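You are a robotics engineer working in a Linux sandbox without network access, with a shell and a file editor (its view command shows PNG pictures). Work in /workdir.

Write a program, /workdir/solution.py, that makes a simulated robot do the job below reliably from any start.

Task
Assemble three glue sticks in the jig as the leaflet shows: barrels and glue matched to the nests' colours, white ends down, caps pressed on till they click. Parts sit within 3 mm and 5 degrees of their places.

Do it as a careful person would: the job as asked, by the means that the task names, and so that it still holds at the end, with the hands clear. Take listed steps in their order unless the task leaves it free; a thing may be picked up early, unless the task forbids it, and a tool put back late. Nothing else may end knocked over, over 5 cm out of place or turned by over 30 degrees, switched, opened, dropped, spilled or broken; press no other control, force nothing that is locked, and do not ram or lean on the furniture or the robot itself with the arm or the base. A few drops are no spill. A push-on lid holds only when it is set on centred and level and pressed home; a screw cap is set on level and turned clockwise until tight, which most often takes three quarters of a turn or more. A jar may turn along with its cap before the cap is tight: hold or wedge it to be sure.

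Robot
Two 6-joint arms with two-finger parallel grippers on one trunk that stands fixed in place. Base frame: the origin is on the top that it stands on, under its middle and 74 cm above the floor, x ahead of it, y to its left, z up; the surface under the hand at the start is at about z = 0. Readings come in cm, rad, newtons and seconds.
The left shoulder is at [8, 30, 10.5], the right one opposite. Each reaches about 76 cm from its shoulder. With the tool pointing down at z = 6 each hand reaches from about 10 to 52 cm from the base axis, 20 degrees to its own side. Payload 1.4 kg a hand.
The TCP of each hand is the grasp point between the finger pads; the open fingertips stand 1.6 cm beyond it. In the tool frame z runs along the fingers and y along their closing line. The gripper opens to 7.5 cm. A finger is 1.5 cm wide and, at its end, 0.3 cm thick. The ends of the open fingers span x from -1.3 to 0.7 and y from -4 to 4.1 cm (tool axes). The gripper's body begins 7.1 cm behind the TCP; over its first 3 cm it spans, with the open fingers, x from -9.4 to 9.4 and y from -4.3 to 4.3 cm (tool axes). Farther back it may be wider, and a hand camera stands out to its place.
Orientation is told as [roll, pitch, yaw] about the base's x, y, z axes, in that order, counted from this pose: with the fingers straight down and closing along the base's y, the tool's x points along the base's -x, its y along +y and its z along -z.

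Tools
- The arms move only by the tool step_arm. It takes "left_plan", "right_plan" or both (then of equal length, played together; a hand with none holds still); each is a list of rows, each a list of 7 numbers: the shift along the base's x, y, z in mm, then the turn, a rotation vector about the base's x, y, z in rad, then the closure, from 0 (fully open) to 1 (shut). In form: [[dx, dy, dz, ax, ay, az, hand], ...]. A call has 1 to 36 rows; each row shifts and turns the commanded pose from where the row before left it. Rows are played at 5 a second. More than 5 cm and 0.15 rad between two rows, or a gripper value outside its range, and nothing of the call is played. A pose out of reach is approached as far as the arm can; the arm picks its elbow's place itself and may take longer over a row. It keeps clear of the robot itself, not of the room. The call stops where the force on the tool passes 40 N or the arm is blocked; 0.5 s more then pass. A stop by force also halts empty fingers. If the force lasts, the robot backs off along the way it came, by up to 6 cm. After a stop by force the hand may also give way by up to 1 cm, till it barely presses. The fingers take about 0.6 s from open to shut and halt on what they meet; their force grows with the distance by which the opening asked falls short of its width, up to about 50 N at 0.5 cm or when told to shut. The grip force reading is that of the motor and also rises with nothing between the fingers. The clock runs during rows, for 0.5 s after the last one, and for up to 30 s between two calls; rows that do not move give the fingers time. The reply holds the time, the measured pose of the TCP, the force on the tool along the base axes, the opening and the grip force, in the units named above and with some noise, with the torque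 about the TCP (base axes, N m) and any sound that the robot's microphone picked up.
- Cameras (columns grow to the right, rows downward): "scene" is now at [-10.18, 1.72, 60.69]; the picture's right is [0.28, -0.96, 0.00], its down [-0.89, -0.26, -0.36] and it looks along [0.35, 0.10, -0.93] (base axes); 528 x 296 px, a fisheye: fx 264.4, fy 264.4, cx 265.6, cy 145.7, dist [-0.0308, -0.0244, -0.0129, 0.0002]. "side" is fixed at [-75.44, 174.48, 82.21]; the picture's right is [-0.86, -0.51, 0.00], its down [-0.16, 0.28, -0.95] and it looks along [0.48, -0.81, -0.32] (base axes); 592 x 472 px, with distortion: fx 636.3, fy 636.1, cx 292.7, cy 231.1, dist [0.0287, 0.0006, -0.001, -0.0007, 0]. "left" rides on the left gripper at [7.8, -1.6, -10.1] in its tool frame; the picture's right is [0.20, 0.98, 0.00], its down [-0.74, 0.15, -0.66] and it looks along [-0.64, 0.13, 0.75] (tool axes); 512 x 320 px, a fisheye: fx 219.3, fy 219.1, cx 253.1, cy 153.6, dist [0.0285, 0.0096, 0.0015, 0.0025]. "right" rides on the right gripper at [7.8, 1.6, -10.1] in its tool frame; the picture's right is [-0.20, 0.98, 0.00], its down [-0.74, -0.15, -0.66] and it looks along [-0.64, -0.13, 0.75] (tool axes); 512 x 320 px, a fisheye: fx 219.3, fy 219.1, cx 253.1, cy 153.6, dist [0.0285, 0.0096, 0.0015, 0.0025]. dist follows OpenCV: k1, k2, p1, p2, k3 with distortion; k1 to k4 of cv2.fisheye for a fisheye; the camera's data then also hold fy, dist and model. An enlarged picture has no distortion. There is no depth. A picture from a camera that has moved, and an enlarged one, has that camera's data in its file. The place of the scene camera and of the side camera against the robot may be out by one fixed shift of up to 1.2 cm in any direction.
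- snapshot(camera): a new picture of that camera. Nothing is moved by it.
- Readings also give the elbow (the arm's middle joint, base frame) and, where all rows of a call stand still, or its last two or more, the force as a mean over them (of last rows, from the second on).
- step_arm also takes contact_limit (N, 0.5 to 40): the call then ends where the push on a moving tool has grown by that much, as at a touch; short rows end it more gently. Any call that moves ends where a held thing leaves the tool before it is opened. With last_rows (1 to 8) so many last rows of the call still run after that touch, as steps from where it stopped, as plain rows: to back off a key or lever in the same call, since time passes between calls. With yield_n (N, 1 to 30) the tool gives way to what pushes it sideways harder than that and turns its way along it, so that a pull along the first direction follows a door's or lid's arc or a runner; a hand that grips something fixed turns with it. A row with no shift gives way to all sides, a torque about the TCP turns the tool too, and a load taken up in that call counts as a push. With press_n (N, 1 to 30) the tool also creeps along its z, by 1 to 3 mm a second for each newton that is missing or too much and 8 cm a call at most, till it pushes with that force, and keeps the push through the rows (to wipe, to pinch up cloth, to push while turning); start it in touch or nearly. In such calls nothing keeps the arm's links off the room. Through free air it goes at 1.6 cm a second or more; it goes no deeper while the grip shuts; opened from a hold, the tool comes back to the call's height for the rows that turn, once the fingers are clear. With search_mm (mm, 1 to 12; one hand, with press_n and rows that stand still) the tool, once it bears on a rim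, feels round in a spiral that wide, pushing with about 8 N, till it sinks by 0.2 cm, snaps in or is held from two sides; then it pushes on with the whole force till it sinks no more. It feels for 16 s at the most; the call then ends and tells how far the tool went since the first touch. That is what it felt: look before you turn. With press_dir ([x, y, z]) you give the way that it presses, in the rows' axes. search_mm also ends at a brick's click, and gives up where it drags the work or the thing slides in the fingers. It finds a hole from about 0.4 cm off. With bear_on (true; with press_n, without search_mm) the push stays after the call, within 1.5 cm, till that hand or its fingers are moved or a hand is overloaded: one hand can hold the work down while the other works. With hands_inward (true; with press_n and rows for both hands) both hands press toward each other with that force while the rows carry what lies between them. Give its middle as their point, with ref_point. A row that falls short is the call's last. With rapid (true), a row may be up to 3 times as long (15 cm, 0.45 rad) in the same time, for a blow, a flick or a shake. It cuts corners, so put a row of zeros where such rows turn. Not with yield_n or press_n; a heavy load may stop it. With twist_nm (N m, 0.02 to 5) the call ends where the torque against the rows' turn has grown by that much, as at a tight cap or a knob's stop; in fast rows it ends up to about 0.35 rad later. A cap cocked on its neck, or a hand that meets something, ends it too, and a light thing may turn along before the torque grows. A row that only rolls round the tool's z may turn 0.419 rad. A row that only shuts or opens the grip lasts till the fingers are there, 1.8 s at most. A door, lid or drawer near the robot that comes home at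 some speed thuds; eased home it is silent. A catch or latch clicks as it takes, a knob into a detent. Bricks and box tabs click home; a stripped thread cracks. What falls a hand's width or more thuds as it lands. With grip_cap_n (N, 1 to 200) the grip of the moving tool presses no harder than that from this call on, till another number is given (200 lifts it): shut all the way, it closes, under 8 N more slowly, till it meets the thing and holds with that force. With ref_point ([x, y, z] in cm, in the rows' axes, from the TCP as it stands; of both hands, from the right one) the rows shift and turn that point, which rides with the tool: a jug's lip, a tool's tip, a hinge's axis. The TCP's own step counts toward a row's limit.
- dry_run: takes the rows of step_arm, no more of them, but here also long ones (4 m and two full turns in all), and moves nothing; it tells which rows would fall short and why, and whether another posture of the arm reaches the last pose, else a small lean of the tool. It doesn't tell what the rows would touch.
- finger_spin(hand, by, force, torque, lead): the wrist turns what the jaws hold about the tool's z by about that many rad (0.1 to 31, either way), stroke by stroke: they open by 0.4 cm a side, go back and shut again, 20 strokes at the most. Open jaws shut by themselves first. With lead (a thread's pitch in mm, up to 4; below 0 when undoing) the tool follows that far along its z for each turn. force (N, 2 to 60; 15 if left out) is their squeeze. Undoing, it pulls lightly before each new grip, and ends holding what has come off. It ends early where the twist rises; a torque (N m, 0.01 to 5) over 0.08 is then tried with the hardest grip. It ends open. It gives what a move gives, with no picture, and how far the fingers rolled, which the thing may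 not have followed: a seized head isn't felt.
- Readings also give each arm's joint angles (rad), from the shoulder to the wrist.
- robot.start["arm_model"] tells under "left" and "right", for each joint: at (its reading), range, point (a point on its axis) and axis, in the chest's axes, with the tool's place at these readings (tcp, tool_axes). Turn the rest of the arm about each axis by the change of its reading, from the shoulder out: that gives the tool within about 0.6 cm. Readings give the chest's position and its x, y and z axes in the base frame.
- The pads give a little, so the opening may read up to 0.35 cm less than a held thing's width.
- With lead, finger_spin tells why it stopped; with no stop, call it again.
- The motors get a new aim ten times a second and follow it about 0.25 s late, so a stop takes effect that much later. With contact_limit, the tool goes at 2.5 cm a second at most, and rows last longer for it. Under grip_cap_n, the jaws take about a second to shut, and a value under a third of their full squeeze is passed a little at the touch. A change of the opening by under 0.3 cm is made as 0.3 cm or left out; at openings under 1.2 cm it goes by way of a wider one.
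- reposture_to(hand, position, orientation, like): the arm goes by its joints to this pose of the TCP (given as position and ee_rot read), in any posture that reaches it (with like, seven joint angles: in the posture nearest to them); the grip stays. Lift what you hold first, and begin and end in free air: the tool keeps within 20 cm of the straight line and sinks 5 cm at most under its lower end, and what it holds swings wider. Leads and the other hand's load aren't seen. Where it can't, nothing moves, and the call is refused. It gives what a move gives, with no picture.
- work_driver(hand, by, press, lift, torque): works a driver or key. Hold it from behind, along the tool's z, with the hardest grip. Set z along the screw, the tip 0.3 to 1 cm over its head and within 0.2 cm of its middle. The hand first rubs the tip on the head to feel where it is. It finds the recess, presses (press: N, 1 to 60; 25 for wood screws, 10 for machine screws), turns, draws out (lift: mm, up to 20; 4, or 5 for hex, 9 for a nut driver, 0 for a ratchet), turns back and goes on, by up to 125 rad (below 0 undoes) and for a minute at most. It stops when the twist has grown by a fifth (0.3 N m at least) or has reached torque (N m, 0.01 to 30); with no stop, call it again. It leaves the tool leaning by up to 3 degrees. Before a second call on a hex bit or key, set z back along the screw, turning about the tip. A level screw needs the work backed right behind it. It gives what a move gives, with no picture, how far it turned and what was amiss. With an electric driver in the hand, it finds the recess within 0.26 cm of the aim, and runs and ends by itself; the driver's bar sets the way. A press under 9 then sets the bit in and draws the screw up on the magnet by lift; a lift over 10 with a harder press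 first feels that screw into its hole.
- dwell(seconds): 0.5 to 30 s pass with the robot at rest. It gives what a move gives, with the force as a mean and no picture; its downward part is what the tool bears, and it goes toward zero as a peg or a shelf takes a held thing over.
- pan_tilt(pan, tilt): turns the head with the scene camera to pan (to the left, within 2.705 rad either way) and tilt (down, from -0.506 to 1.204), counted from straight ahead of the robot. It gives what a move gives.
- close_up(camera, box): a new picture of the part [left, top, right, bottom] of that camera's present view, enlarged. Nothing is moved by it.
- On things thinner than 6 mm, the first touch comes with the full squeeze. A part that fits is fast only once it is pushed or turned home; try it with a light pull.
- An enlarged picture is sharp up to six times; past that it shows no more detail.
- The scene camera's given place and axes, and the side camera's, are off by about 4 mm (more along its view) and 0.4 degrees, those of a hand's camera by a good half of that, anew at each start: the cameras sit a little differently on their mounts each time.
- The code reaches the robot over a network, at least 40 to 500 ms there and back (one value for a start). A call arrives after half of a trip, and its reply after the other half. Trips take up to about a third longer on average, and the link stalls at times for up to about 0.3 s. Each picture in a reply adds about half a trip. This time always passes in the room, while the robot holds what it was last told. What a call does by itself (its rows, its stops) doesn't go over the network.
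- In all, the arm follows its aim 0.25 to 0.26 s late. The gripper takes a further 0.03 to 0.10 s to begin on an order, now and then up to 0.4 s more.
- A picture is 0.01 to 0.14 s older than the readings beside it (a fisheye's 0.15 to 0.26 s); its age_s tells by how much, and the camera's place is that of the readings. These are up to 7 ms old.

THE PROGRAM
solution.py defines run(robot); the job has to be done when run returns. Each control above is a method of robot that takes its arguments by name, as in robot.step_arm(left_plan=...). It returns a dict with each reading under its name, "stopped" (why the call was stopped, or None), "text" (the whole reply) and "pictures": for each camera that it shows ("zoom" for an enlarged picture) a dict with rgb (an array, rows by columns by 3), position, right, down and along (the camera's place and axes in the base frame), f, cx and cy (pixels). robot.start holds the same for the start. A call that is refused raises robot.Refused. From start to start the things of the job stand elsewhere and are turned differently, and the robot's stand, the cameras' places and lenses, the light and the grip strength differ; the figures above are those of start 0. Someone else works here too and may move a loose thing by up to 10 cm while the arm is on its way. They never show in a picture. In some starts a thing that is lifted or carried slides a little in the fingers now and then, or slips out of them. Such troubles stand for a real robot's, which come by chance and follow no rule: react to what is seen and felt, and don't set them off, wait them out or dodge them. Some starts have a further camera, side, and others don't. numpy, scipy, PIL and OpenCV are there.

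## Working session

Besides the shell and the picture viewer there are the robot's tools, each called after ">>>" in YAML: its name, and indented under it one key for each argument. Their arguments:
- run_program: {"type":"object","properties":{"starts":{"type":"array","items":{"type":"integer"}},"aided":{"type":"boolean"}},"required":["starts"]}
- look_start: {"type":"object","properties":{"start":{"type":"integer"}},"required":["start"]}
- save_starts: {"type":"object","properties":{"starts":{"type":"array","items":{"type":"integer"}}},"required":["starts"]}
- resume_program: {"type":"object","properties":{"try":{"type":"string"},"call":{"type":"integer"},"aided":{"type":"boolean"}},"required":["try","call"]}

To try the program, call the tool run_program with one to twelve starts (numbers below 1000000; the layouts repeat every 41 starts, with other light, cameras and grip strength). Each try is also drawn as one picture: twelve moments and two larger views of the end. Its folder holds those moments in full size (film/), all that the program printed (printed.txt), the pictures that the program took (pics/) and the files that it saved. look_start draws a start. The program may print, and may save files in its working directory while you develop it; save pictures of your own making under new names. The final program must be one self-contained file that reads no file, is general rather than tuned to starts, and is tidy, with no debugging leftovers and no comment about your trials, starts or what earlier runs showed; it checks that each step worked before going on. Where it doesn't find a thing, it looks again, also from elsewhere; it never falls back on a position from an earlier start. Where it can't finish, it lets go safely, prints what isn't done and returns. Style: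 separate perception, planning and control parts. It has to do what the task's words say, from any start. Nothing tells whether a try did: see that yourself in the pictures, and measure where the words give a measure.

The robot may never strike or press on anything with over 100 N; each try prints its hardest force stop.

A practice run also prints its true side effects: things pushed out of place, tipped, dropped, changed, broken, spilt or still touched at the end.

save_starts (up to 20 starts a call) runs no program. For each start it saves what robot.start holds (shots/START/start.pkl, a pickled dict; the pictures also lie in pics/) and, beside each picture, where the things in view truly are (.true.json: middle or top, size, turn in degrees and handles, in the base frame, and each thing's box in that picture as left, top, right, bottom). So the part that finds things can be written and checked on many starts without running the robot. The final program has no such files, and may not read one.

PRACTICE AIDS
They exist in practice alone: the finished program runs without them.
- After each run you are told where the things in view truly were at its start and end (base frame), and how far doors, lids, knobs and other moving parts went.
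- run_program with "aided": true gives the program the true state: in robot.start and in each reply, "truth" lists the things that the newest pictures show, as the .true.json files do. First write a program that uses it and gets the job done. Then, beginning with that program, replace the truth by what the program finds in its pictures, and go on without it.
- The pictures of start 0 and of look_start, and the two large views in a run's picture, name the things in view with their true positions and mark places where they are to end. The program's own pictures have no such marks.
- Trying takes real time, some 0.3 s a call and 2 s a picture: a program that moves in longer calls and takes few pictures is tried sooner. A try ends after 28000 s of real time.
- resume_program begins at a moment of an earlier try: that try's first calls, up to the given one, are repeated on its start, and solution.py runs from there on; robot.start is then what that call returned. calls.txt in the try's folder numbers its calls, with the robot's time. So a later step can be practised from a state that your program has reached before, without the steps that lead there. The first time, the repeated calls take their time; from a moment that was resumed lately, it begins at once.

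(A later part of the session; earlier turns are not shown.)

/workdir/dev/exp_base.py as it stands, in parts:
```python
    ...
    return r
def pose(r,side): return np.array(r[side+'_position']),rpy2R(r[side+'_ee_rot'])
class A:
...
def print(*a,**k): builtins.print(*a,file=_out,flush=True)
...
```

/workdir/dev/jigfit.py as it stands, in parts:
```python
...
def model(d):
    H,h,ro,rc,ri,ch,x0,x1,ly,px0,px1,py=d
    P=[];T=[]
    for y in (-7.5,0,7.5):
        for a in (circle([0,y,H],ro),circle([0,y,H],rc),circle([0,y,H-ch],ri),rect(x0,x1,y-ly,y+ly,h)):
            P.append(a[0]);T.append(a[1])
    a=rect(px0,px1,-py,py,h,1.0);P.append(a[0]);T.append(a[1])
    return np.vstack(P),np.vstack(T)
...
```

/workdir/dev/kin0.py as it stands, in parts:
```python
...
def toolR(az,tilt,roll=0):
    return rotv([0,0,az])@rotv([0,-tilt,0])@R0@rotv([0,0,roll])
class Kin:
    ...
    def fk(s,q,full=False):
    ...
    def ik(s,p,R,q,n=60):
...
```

View /workdir/view/m.png

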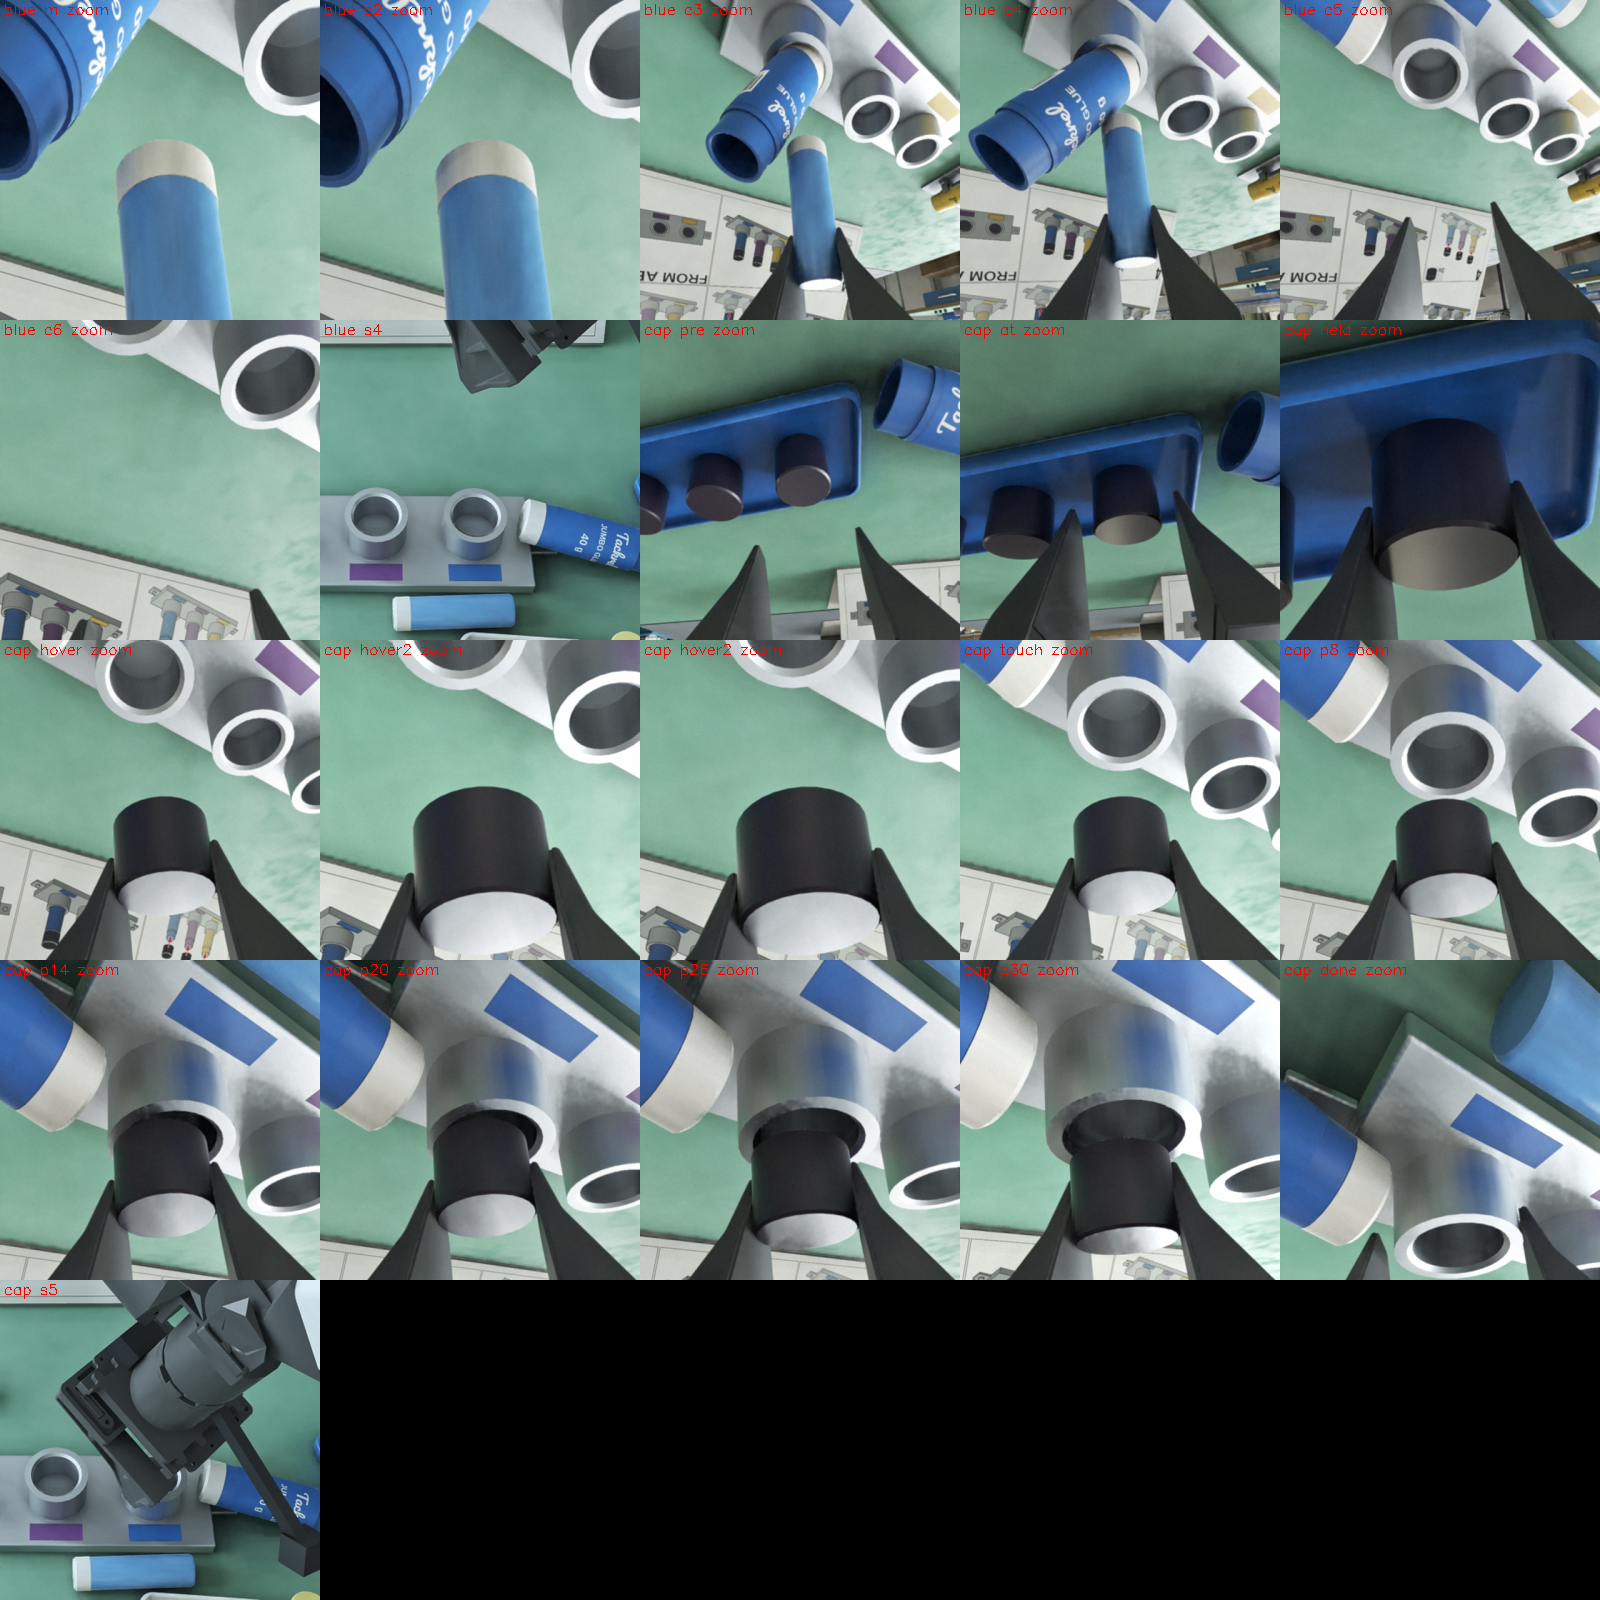

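```bash
cd /workdir/dev; cat > p1_base.py <<'EOF'
"""Assembles three glue sticks in their jig: barrels, then glue cores, then caps.

The head camera surveys the bench. Each arm calibrates its joint readings on the jig with its hand
camera, and that camera then guides every grasp and every insertion. Lengths are in cm, angles in
rad, and poses are 4 x 4 matrices in the base frame.
"""
import itertools
from dataclasses import dataclass

import cv2
import numpy as np
from scipy.ndimage import gaussian_filter1d
from scipy.optimize import least_squares
from scipy.spatial import ConvexHull
from scipy.spatial.transform import Rotation

# ======================================================================================
# Geometry
# ======================================================================================

EX, EY, UP = np.eye(3)


def norm(v):
    return np.linalg.norm(v, axis=-1)


def unit(v):
    return v / (norm(v)[..., None] + 1e-12)


def turn(vector):
    """Rotation matrices of rotation vectors."""
    vector = np.asarray(vector, float)
    return Rotation.from_rotvec(vector.reshape(-1, 3)).as_matrix().reshape(vector.shape + (3,))


def turn_vector(matrix):
    """Rotation vectors of rotation matrices."""
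    return Rotation.from_matrix(matrix.reshape(-1, 3, 3)).as_rotvec().reshape(matrix.shape[:-1])


def nearest_rotation(matrix):
    u, _, vt = np.linalg.svd(np.array(matrix, float))
    return u @ vt


def make_pose(position=(0, 0, 0), rotation=np.eye(3)):
    position = np.asarray(position, float)
    pose = np.zeros(np.broadcast_shapes(position.shape[:-1], rotation.shape[:-2]) + (4, 4))
    pose[..., :3, :3], pose[..., :3, 3], pose[..., 3, 3] = rotation, position, 1
    return pose


def origin(pose):
    return pose[..., :3, 3]


def axis_of(pose):
    return pose[..., :3, 2]


def inverse(pose):
    return np.linalg.inv(pose)


def carry(pose, points):
    """Points (k, 3) of a pose's own frame, in the outer frame."""
    return np.asarray(points, float) @ np.swapaxes(pose[..., :3, :3], -1, -2) + origin(pose)[..., None, :]


def raised(pose, height):
    return make_pose(np.multiply.outer(height, UP)) @ pose


def swing(start, end):
    """The smallest rotation that takes one direction to another."""
    normal = np.cross(start, end)
    normal = np.where(norm(normal)[..., None] > 1e-9, normal, EY)
    angle = np.arccos(np.clip(np.sum(unit(start) * unit(end), -1), -1, 1))
    return turn(unit(normal) * angle[..., None])


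def angle_between(a, b):
    return np.arccos(np.clip(np.sum(unit(a) * unit(b), -1), -1, 1))


def heading(yaw):
    return np.stack([np.cos(yaw), np.sin(yaw), np.zeros_like(yaw)], -1)


def twist_between(start, end):
    """Shift of the origin and rotation vector that take one pose to another."""
    rotation = end[..., :3, :3] @ np.swapaxes(start[..., :3, :3], -1, -2)
    return np.concatenate([origin(end) - origin(start), turn_vector(rotation)], -1)


def motion(twist, pivot):
    """The rigid motion that turns about a pivot and then shifts."""
    rotation = turn(twist[..., 3:])
    return make_pose(pivot + twist[..., :3] - rotation @ pivot, rotation)


class Solid:
    """A convex body: an obstacle to the arms and to the view."""

    def __init__(self, corners):
        corners = np.asarray(corners, float)
        planes = np.unique(ConvexHull(corners).equations.round(5), axis=0)
        self.normals, self.offsets = planes[:, :3], planes[:, 3]
        self.low, self.high = corners.min(0), corners.max(0)

    @classmethod
    def box(cls, pose, xs, ys, zs):
        return cls(carry(pose, list(itertools.product(xs, ys, zs))))

    @classmethod
    def rod(cls, start, end, radius):
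        ring = radius * heading(np.arange(12) * np.pi / 6) @ swing(UP, end - start).T
        return cls(np.vstack([start + ring, end + ring]))

    def distance(self, points):
        return (points @ self.normals.T + self.offsets).max(-1)

    def hides(self, eye, points, margin=0.0):
        """Whether the line of sight to each point passes through the body."""
        start = self.normals @ eye + self.offsets - margin
        rate = (points - eye) @ self.normals.T
        crossing = -start / np.where(np.abs(rate) < 1e-9, 1e-9, rate)
        enter = np.where(rate < 0, crossing, 0).max(-1)
        leave = np.where(rate >= 0, crossing, 1).min(-1)
        return np.maximum(enter, 0) < np.minimum(leave, 1)


EOF
cat > p2_see.py <<'EOF'
# ======================================================================================
# Perception
# ======================================================================================

HUES = {"yellow": 50, "purple": 286, "blue": 212}
TONES = (*HUES, "label", "pale", "dark", "bench", "any")
TONE = {name: index for index, name in enumerate(TONES)}


def ramp(value, zero, one):
    return np.clip((value - zero) / (one - zero), 0, 1)


def camera_pose(picture):
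    axes = nearest_rotation([picture["right"], picture["down"], picture["along"]])
    return make_pose(picture["position"], axes.T)


class Lens:
    """The projection of a fisheye camera or of an enlarged, undistorted picture."""

    def __init__(self, picture):
        self.focal = np.array([picture["f"], picture.get("fy", picture["f"])])
        self.centre = np.array([picture["cx"], picture["cy"]])
        self.bend = picture["dist"] if picture.get("model") == "fisheye" else None
        self.size = np.array(np.shape(picture["rgb"])[1::-1])

    def project(self, local):
        if self.bend is None:
            return self.centre + self.focal * local[..., :2] / np.maximum(local[..., 2:], 1e-2)
        radial = norm(local[..., :2]) + 1e-9
        angle = np.arctan2(radial, local[..., 2])
        bent = angle * np.polyval([*self.bend[::-1], 1], np.minimum(angle, 1.4) ** 2)
        return self.centre + self.focal * local[..., :2] * (bent / radial)[..., None]

    def covers(self, pixels, border=3):
        return ((pixels >= border) & (pixels <= self.size - 1 - border)).all(-1)


class View:
    """A picture, the best known pose of its camera, and each pixel's likeness to each tone."""

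    def __init__(self, picture, pose, gains):
        self.lens, self.pose, self.eye = Lens(picture), pose, origin(pose)
        self.image = cv2.GaussianBlur(np.asarray(picture["rgb"], np.float32), (0, 0), 0.8)
        balanced = self.image * np.float32(gains) / 255
        hue, saturation, value = cv2.split(cv2.cvtColor(balanced, cv2.COLOR_RGB2HSV))

        def near(centre, width):
            return ramp(np.abs((hue - centre + 180) % 360 - 180), width + 10, width)

        vivid = ramp(saturation, 0.17, 0.3) * ramp(value * saturation, 0.015, 0.04)
        colours = [near(centre, 22) * vivid for centre in HUES.values()]
        bench = near(140, 38) * ramp(saturation, 0.08, 0.18)
        level = np.median(value[bench > 0.5]) if (bench > 0.5).mean() > 0.03 else 0.62
        chroma = value * saturation / level
        dark = ramp(value / level, 0.68, 0.45) * ramp(chroma, 0.24, 0.14)
        pale = ramp(saturation, 0.3, 0.18) * ramp(value / level, 0.5, 0.75) * (1 - bench)
        self.tones = np.stack([*colours, np.max(colours, 0), pale, dark, bench, np.ones_like(hue)])

    def project(self, points):
        return self.lens.project((points - self.eye) @ self.pose[:3, :3])

    def tone_at(self, pixels, tones):
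        column, row = np.moveaxis(np.clip(np.rint(pixels), 0, self.lens.size - 1).astype(int), -1, 0)
        return self.tones[tones, row, column]

    def colour_at(self, pixels):
        """Interpolated colours at pixels (n, m, 2)."""
        return cv2.remap(self.image, pixels.astype(np.float32), None, cv2.INTER_LINEAR,
                         borderMode=cv2.BORDER_REPLICATE)

    def shows(self, points, blinds):
        shown = self.lens.covers(self.project(points))
        for solid in blinds:
            shown &= ~solid.hides(self.eye, points, 0.08)
        return shown


@dataclass
class Edges:
    """Points on a model's edges, with the direction to the side on which their tone lies."""
    points: np.ndarray
    tangents: np.ndarray
    inward: np.ndarray
    tones: np.ndarray
    facing: np.ndarray

    @classmethod
    def joined(cls, pieces):
        shapes = (3,), (3,), (3,), (), ()
        return cls(*(np.concatenate([np.broadcast_to(piece[i], (len(piece[0]),) + shape) for piece in pieces])
                     for i, shape in enumerate(shapes)))


@dataclass(frozen=True)
class Shape:
    """A round part. Its frame has the origin in the end that goes down and z along its axis."""
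    length: float
    radius: float
    walls: tuple    # (from, to, radius, tone)
    rings: tuple    # (height, radius, tone, side of the tone along z, side from which all of it shows)


SHAPES = {
    "barrel": Shape(10.4, 1.65,
                    ((0.3, 1.4, 1.65, "pale"), (1.7, 8.1, 1.65, "own"), (8.6, 10.2, 1.53, "own")),
                    ((0.05, 1.52, "pale", 1, -1), (1.5, 1.65, "own", 1, 0), (10.4, 1.53, "own", -1, 1))),
    "core": Shape(8.8, 1.25,
                  ((0.15, 0.7, 1.25, "pale"), (1.0, 8.6, 1.24, "own")),
                  ((0.0, 1.25, "pale", 1, -1), (0.8, 1.25, "own", 1, 0), (8.77, 1.21, "own", -1, 1))),
    "cap": Shape(2.9, 1.8,
                 ((0.1, 2.7, 1.8, "dark"),),
                 ((0.0, 1.8, "dark", 1, -1), (2.87, 1.72, "dark", -1, 1))),
}


class RoundModel:
    """How a barrel, a core or a cap looks."""

    def __init__(self, kind, colour):
        self.shape = SHAPES[kind]
        self.tone = {**TONE, "own": TONE[colour or "dark"]}

    @staticmethod
    def _sight_axes(poses, eye):
        """Directions from the axis towards the eye and across; the eye's distance and height."""
        sight = eye - origin(poses)
        height = np.sum(sight * axis_of(poses), -1)
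        radial = sight - height[..., None] * axis_of(poses)
        return unit(radial), np.cross(axis_of(poses), unit(radial)), norm(radial), height

    def probes(self, poses, eye):
        """Points that should (weight > 0) or should not (weight < 0) show a tone."""
        shape, own = self.shape, self.tone["own"]
        toward, across, _, height = self._sight_axes(poses, eye)
        rows = []
        for low, high, radius, tone in shape.walls:
            for level in np.linspace(low + 0.1, high - 0.1, int(high - low + 2)):
                for angle in (-1.0, -0.45, 0.45, 1.0):
                    rows.append((level, radius * np.cos(angle), radius * np.sin(angle), self.tone[tone], 1, 0))
                rows += [(level, 0.15, side * (radius + 0.35), own, -1.5, 0) for side in (-1, 1)]
                if self.tone[tone] != own:
                    rows += [(level, 0.9 * radius, side * 0.4 * radius, own, -1, 0) for side in (-1, 1)]
        for level, end in ((-0.3, -1), (shape.length + 0.3, 1)):
            for angle in np.linspace(-1, 1, 5):
                reach = shape.radius + 0.15
                rows.append((level, reach * np.cos(angle), reach * np.sin(angle), own, -1, end))
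        level, depth, side, tones, weights, end = np.array(rows).T
        depth = np.where(end * (height[..., None] - level) > 0, -depth, depth)
        points = (origin(poses)[..., None, :] + level[:, None] * axis_of(poses)[..., None, :]
                  + depth[..., None] * toward[..., None, :] + side[:, None] * across[..., None, :])
        return points, tones.astype(int), weights

    def edges(self, pose, eye):
        foot, axis = origin(pose), axis_of(pose)
        toward, across, distance, height = self._sight_axes(pose, eye)
        pieces = []
        for low, high, radius, tone in self.shape.walls:
            levels = np.linspace(low, high, int((high - low) / 0.2) + 2)[:, None]
            rim = np.arccos(min(radius / distance, 1))
            for side in (-1, 1):
                out = np.cos(rim) * toward + side * np.sin(rim) * across
                pieces.append((foot + levels * axis + radius * out, axis, -out, self.tone[tone], distance > 2 * radius))
        angles = (np.arange(48) + 0.5) * np.pi / 24
        out = np.outer(np.cos(angles), toward) + np.outer(np.sin(angles), across)
        for level, radius, tone, side, end in self.shape.rings:
            near = distance * np.cos(angles) > radius + 0.12 * distance
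            open_end = end * (height - level) > 0.05 * distance
            inward = np.where(near[:, None], side * axis, -out)
            tones = np.where(open_end & (near | (tone == "dark")), TONE["any"], self.tone[tone])
            pieces.append((foot + level * axis + radius * out, np.cross(axis, out), inward, tones, near | open_end))
        return Edges.joined(pieces)


class JigModel:
    """The jig: three nests in a row along y on a plate, each with a colour label on its -x side."""
    NESTS = (7.5, 0.0, -7.5)
    FLOOR, RIM, RADIUS = 1.2, 4.0, 2.4
    PLATE_X, PLATE_Y = (-4.5, 3.4), (-11.96, 11.96)
    LABEL_X, LABEL_Y = (-4.1, -2.7), 2.0

    @classmethod
    def label_points(cls, nest):
        return np.array([(x, nest + y, cls.FLOOR) for x in (-3.8, -3.4, -3.0) for y in (-1.6, -0.8, 0, 0.8, 1.6)])

    @classmethod
    def plate_points(cls):
        return np.array([(x, y, cls.FLOOR) for x in (-3.9, -3.0, 2.6) for y in (-11.0, -4.7, -2.8, 2.8, 4.7, 11.0)])

    def probes(self, poses, eye):
        labels = np.vstack([self.label_points(nest) for nest in self.NESTS])
        around = [(x, nest + y, self.FLOOR) for nest in self.NESTS
                  for x, y in [*itertools.product((-4.6, -2.3), (-1.7, 1.7)), (-4.6, 0), (-3.4, -2.6), (-3.4, 2.6)]]
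        bench = [(x, y, 0) for x in (-5.8, 6.5) for y in np.linspace(-11, 11, 6)]
        groups = ((labels, "label", 1), (around, "label", -1.5), (self.plate_points(), "bench", -1),
                  (bench, "bench", 1))
        return grouped_probes(poses, groups)

    def edges(self, pose, eye):
        pieces = []
        out = heading(np.arange(40) * np.pi / 20)
        for nest in self.NESTS:
            for radius, level in ((self.RADIUS, self.RIM), (1.91, self.RIM), (1.706, self.RIM - 0.22)):
                points = np.array([0, nest, level]) + radius * out
                sight = unit(carry(inverse(pose), [eye])[0] - points)
                facing = (sight[:, 2] > 0.1) & ((level == self.RIM) | (sight[:, 2] > np.sum(sight * out, 1) + 0.05))
                pieces.append((points, np.cross(UP, out), -out, TONE["any"], facing))
            pieces += self._outline(self.LABEL_X, (nest - self.LABEL_Y, nest + self.LABEL_Y), 0.3, "label")
        pieces += self._outline(self.PLATE_X, self.PLATE_Y, 0.8, "any")
        edges, rotation = Edges.joined(pieces), pose[:3, :3]
        points = carry(pose, edges.points)
        for nest in self.NESTS:
            wall = Solid.rod(*carry(pose, [(0, nest, self.FLOOR), (0, nest, self.RIM)]), self.RADIUS + 0.15)
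            edges.facing &= (edges.points[:, 2] > self.FLOOR) | ~wall.hides(eye, points)
        return Edges(points, edges.tangents @ rotation.T, edges.inward @ rotation.T, edges.tones, edges.facing)

    def _outline(self, xs, ys, step, tone):
        corners = np.array([(xs[i], ys[j], self.FLOOR) for i, j in ((0, 0), (1, 0), (1, 1), (0, 1))])
        for start, end in zip(corners, np.roll(corners, -1, 0)):
            points = np.linspace(start, end, int(norm(end - start) / step) + 2)[1:-1]
            yield points, unit(end - start), np.cross(UP, unit(end - start)), TONE[tone], True


class LeafletModel:
    """The leaflet on its stand: origin in the middle of its lower edge, x towards the back."""
    HALF_WIDTH, HEIGHT, LEAN, DEPTH = 21.0, 26.5, 0.36, 19.3

    def probes(self, poses, eye):
        along, heights = np.linspace(-20.3, 20.3, 15), (2, 6, 10, 14, 18, 22)
        sheet = [(self.LEAN * z, y, z) for z in (0.6, 1.2) for y in along]
        sheet += [(self.LEAN * z, y, z) for z in heights for y in along[[0, -1]]]
        beside = [(self.LEAN * z, y, z) for z in heights for y in (-22, 22)]
        front = [(x, y, 0) for x in (-0.9, -2.0) for y in along]
        groups = (sheet, "pale", 1), (beside, "pale", -1), (front, "pale", -0.5), (front, "bench", 0.5)
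        return grouped_probes(poses, groups)

    def solid(self, pose):
        side = (0, 0), (self.LEAN * self.HEIGHT, self.HEIGHT), (self.LEAN * self.HEIGHT + 2, self.HEIGHT), (self.DEPTH, 0)
        return Solid(carry(pose, [(x, y, z) for x, z in side for y in (-self.HALF_WIDTH, self.HALF_WIDTH)]))


def grouped_probes(poses, groups):
    points = np.vstack([group[0] for group in groups])
    tones = np.concatenate([[TONE[tone]] * len(members) for members, tone, _ in groups])
    weights = np.concatenate([[weight] * len(members) for members, _, weight in groups])
    return carry(poses, points), tones, weights


class Guess:
    """An expected pose with its uncertainty: shifts and turns about a pivot, one sigma each."""

    def __init__(self, pose, shifts, turns, pivot=None):
        self.pose, self.pivot = pose, origin(pose) if pivot is None else pivot
        self.spread = np.array([[*shift, 0, 0, 0] for shift in shifts] + [[0, 0, 0, *axis] for axis in turns])

    def at(self, sigmas):
        return motion(sigmas @ self.spread, self.pivot) @ self.pose


@dataclass
class Sighting:
    pose: np.ndarray
    likeness: float          # agreement of the tones, at most 1
    support: float           # share of the visible edge points that the picture confirms
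    count: int               # number of confirmed edge points
    covariance: np.ndarray   # of the twist about the eye, from the picture alone

    @property
    def sure(self):
        return self.likeness > 0.4 and self.support > 0.5 and self.count >= 30


def likeness(view, model, poses, blinds=()):
    """How well the picture's tones agree with the model at each pose; hidden probes count little."""
    points, tones, weights = model.probes(poses, view.eye)
    shown = view.shows(points, blinds)
    agreement = (view.tone_at(view.project(points), tones) * shown) @ weights
    positive = np.maximum(weights, 0)
    return agreement / (0.8 * (shown @ positive) + 0.2 * positive.sum())


def blinds_near(view, model, guess, blinds):
    """The bodies that may hide part of the model."""
    steps = 2 * np.eye(len(guess.spread))
    points = model.probes(guess.at(np.vstack([steps, -steps])), view.eye)[0]
    return [solid for solid in blinds if solid.hides(view.eye, points, 0.3).any()]


def search(view, model, guess, blinds=(), rounds=7, samples=160):
    """Cross-entropy search for the pose whose tones agree best; returns it in sigmas of the guess."""
    random, size = np.random.default_rng(0), len(guess.spread)
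    mean, covariance = np.zeros(size), 1.7 * np.eye(size)
    for _ in range(rounds):
        tries = np.vstack([mean, random.multivariate_normal(mean, covariance, samples)])
        scores = likeness(view, model, guess.at(tries), blinds) - 0.008 * (tries ** 2).sum(1)
        best = tries[np.argsort(-scores)[:samples // 10]]
        mean, covariance = best.mean(0), 0.7 * np.cov(best.T) + 0.25 * covariance
    return mean


def find_edges(view, edges, reach):
    """For each model edge point the nearest fitting edge of the picture, along its normal."""
    pixels = view.project(edges.points)
    tangents = unit(view.project(edges.points + 0.01 * edges.tangents) - pixels)
    normals = tangents[:, ::-1] * [1, -1]
    inward = view.project(edges.points + 0.01 * edges.inward) - pixels
    normals *= np.where(np.sum(normals * inward, 1) > 0, -1, 1)[:, None]
    steps = np.arange(-reach - 3, reach + 3.1, 0.5)
    lines = pixels[:, None] + steps[:, None] * normals[:, None]
    profile = sum(view.colour_at(lines + side * tangents[:, None]) for side in (-1.5, 0, 1.5)) / 3
    slope = 2 * norm(gaussian_filter1d(profile, 1.5, axis=1, order=1))
    inside, outside = (view.tone_at(lines + side * normals[:, None], edges.tones[:, None]) for side in (-3, 3))
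    fitting = np.where(edges.tones[:, None] == TONE["any"], 1, 0.05 + inside * (1 - 0.75 * outside))
    peak = (slope >= np.roll(slope, 1, 1)) & (slope > np.roll(slope, -1, 1)) & (np.abs(steps) <= reach)
    merit = peak * (slope > 2.0) * np.sqrt(slope) * fitting * np.exp(-(steps / reach) ** 2)
    rows, best = np.arange(len(pixels)), np.clip(merit.argmax(1), 1, len(steps) - 2)
    before, at, after = (slope[rows, best + k] for k in (-1, 0, 1))
    offset = steps[best] + 0.5 * np.clip(0.5 * (before - after) / (before - 2 * at + after - 1e-6), -0.5, 0.5)
    found = (merit[rows, best] > 0) & (fitting[rows, best] > 0.12)
    return offset, normals, found


def locate(view, model, guess, blinds=()):
    """Fits the model to the picture: first by its tones, then by its edges."""
    blinds = blinds_near(view, model, guess, blinds)
    sigmas = search(view, model, guess, blinds)
    pixels_per_cm = view.lens.focal[0] / norm(origin(guess.pose) - view.eye)
    for reach in np.maximum(np.array([0.4, 0.3, 0.2, 0.13, 0.09, 0.06, 0.06]) * pixels_per_cm, 2.5):
        edges = model.edges(guess.at(sigmas), view.eye)
        visible = edges.facing & view.shows(edges.points, blinds)
        offset, normals, found = find_edges(view, edges, reach)
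        found &= visible

        def shift_by(steps, points=edges.points, normals=normals):
            return np.sum((view.project(carry(steps, points)) - view.project(points)) * normals, -1).T / 1e-3

        nudges = guess.at(sigmas + 1e-3 * np.eye(len(sigmas))) @ inverse(guess.at(sigmas))
        jacobian, step = shift_by(nudges), np.zeros(len(sigmas))
        for _ in range(6):
            residual = offset - jacobian @ step
            weights = found / (1 + (residual / (reach / 4)) ** 2) / max(1.5, reach / 2) ** 2
            step = np.linalg.solve(jacobian.T * weights @ jacobian + np.eye(len(sigmas)),
                                   jacobian.T @ (weights * offset) - sigmas)
        sigmas = sigmas + step
    confirmed = found & (np.abs(residual) < max(1.2, 0.03 * pixels_per_cm))
    jacobian = shift_by(motion(1e-3 * np.eye(6), view.eye))
    covariance = np.linalg.inv(jacobian.T * (weights * confirmed) @ jacobian + 1e-2 * np.eye(6))
    pose = guess.at(sigmas)
    return Sighting(pose, float(likeness(view, model, pose, blinds)), confirmed.sum() / max(visible.sum(), 1),
                    int(confirmed.sum()), covariance)


EOF
cat > /tmp/a.py <<'EOF'
exec(open('/workdir/dev/p1_base.py').read()+open('/workdir/dev/p2_see.py').read())
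import json,glob
np.set_printoptions(precision=2,suppress=True)
def load(run,n):
    f=glob.glob(f'/workdir/runs/{run}/pics/{n:03d}_*.json')[0]
    p={k:(np.array(v) if isinstance(v,list) else v) for k,v in json.load(open(f)).items()}
    p['rgb']=cv2.imread(f[:-4]+'png')[:,:,::-1]; return p
def back(p,u,v,z):
    o=p['position']+[0.09,0.16,-0.33]
    d=p['along']+p['right']*(u-p['cx'])/p['f']+p['down']*(v-p['cy'])/p['f']
    return o+d*(z-o[2])/d[2]
p=load('005_start0',3)
for u,v,z in ((96,423,0),(454,405,0),(61,153,26.5),(463,138,26.5)): print(back(p,u,v,z))
p=load('005_start0',9)
for n,u,v,z in (('plate',281,1282,.4),('plate',1243,1282,.4),('plate',1343,773,.4),('rail near top back',1238,1113,1.0),('rail near front',1232,1140,1.0),('rail far',1290,868,1),('rail far',1287,892,1),('V top',1205,1083,2.2),('V top',1200,1105,2.2),('V top',1262,828,2.2)):
    print(n,back(p,u/2.8,(v-616)/2.8+130,z))
EOF
python3 /tmp/a.py
```

```text
[44.41 22.33  0.  ]
[ 47.18 -20.1    0.  ]
[58.16 22.94 26.5 ]
[ 61.18 -18.45  26.5 ]
plate [22.27 38.5   0.4 ]
plate [22.27 19.53  0.4 ]
plate [34.19 19.62  0.4 ]
rail near top back [25.62 20.14  1.  ]
rail near front [25.02 20.15  1.  ]
rail far [31.38 20.15  1.  ]
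rail far [30.79 20.1   1.  ]
V top [25.64 20.54  2.2 ]
V top [25.16 20.55  2.2 ]
V top [31.62 20.53  2.2 ]
```

```bash
cd /workdir/dev; cat > /tmp/a.py <<'EOF'
for f in ('kin0','exp_base'): exec(open(f'/workdir/dev/{f}.py').read())
import builtins; print=builtins.print
L=pickle.load(open('/workdir/runs/007_start0/log.pkl','rb'))
s=pickle.load(open('/workdir/shots/0/start.pkl','rb'));K=Kin(s,'left')
G=[l[1]['pictures']['zoom'] for l in L if l[0]=='grip']
dq=np.radians([0.8,-0.6,0.3,-1.6,-0.6,-1.5])
def tool(R):
    q,e=K.ik(np.array([26,0,24.]),R,K.q0,200);p,R=K.fk(q+dq);return p+[0,0,-0.18],R
def back(z,T,u,v,ax,val):
    p,R=T;o=R.T@(z['position']+[0.09,0.16,-0.33]-p);d=R.T@(z['along']+z['right']*(u-z['cx'])/z['f']+z['down']*(v-z['cy'])/z['f'])
    return o+d*(val-o[ax])/d[ax],o
T=tool(toolR(-1.57,1.3,-0.9));print(back(G[2],T,0,0,1,0)[1])
for y in (3.75,-3.75): print([back(G[2],T,u/1.5,(v-792)/1.5,1,y)[0][[0,2]].round(1).tolist() for u,v in ((655,1268),(661,1250),(630,1205),(600,1165),(580,1120),(574,1075),(565,1053),(545,1052),(530,1245))])
print('body',[back(G[2],T,u/1.5,(v-792)/1.5,1,0)[0][[0,2]].round(1).tolist() for u,v in ((410,1400),(382,1368),(437,1368),(410,1190),(480,1198),(480,1238),(400,1087),(465,1058),(270,950),(415,965))])
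T=tool(toolR(-1.57,1.3,0.7));print(back(G[3],T,0,0,1,0)[1])
for x in (0,-5): print([back(G[3],T,(u-792)/1.5,(v-792)/1.5,0,x)[0][[1,2]].round(1).tolist() for u,v in ((1427,1313),(1370,1332),(1335,1358),(1290,1362),(1310,1300),(1262,1315),(1449,1185),(1390,1145),(1355,1110),(1322,1115))])
EOF
python3 /tmp/a.py; rm -f out.txt
```

```text
[  0.249 -49.725  -9.352]
[[1.0, 3.2], [-0.2, 3.3], [-2.7, 0.8], [-4.8, -1.6], [-7.4, -3.3], [-10.1, -4.2], [-11.3, -5.0], [-11.1, -6.2], [1.0, -5.1]]
[[0.9, 1.4], [-0.1, 1.6], [-2.3, -0.6], [-4.1, -2.7], [-6.3, -4.2], [-8.6, -4.9], [-9.7, -5.6], [-9.5, -6.7], [0.9, -5.7]]
body [[11.0, -10.8], [9.4, -12.6], [8.9, -9.5], [-1.0, -12.7], [-1.3, -8.7], [1.0, -8.3], [-6.6, -14.2], [-9.0, -10.9], [-12.5, -22.1], [-13.5, -14.4]]
[-49.505   0.844  -9.231]
[[-3.9, 1.2], [-5.5, -2.1], [-7.4, -3.9], [-8.1, -6.5], [-4.2, -5.9], [-5.5, -8.5], [4.0, 1.1], [5.6, -2.8], [7.2, -5.2], [6.5, -7.0]]
[[-3.4, 0.1], [-4.9, -2.8], [-6.6, -4.4], [-7.2, -6.7], [-3.7, -6.2], [-4.9, -8.6], [3.6, 0.1], [5.1, -3.5], [6.6, -5.6], [6.0, -7.3]]
```

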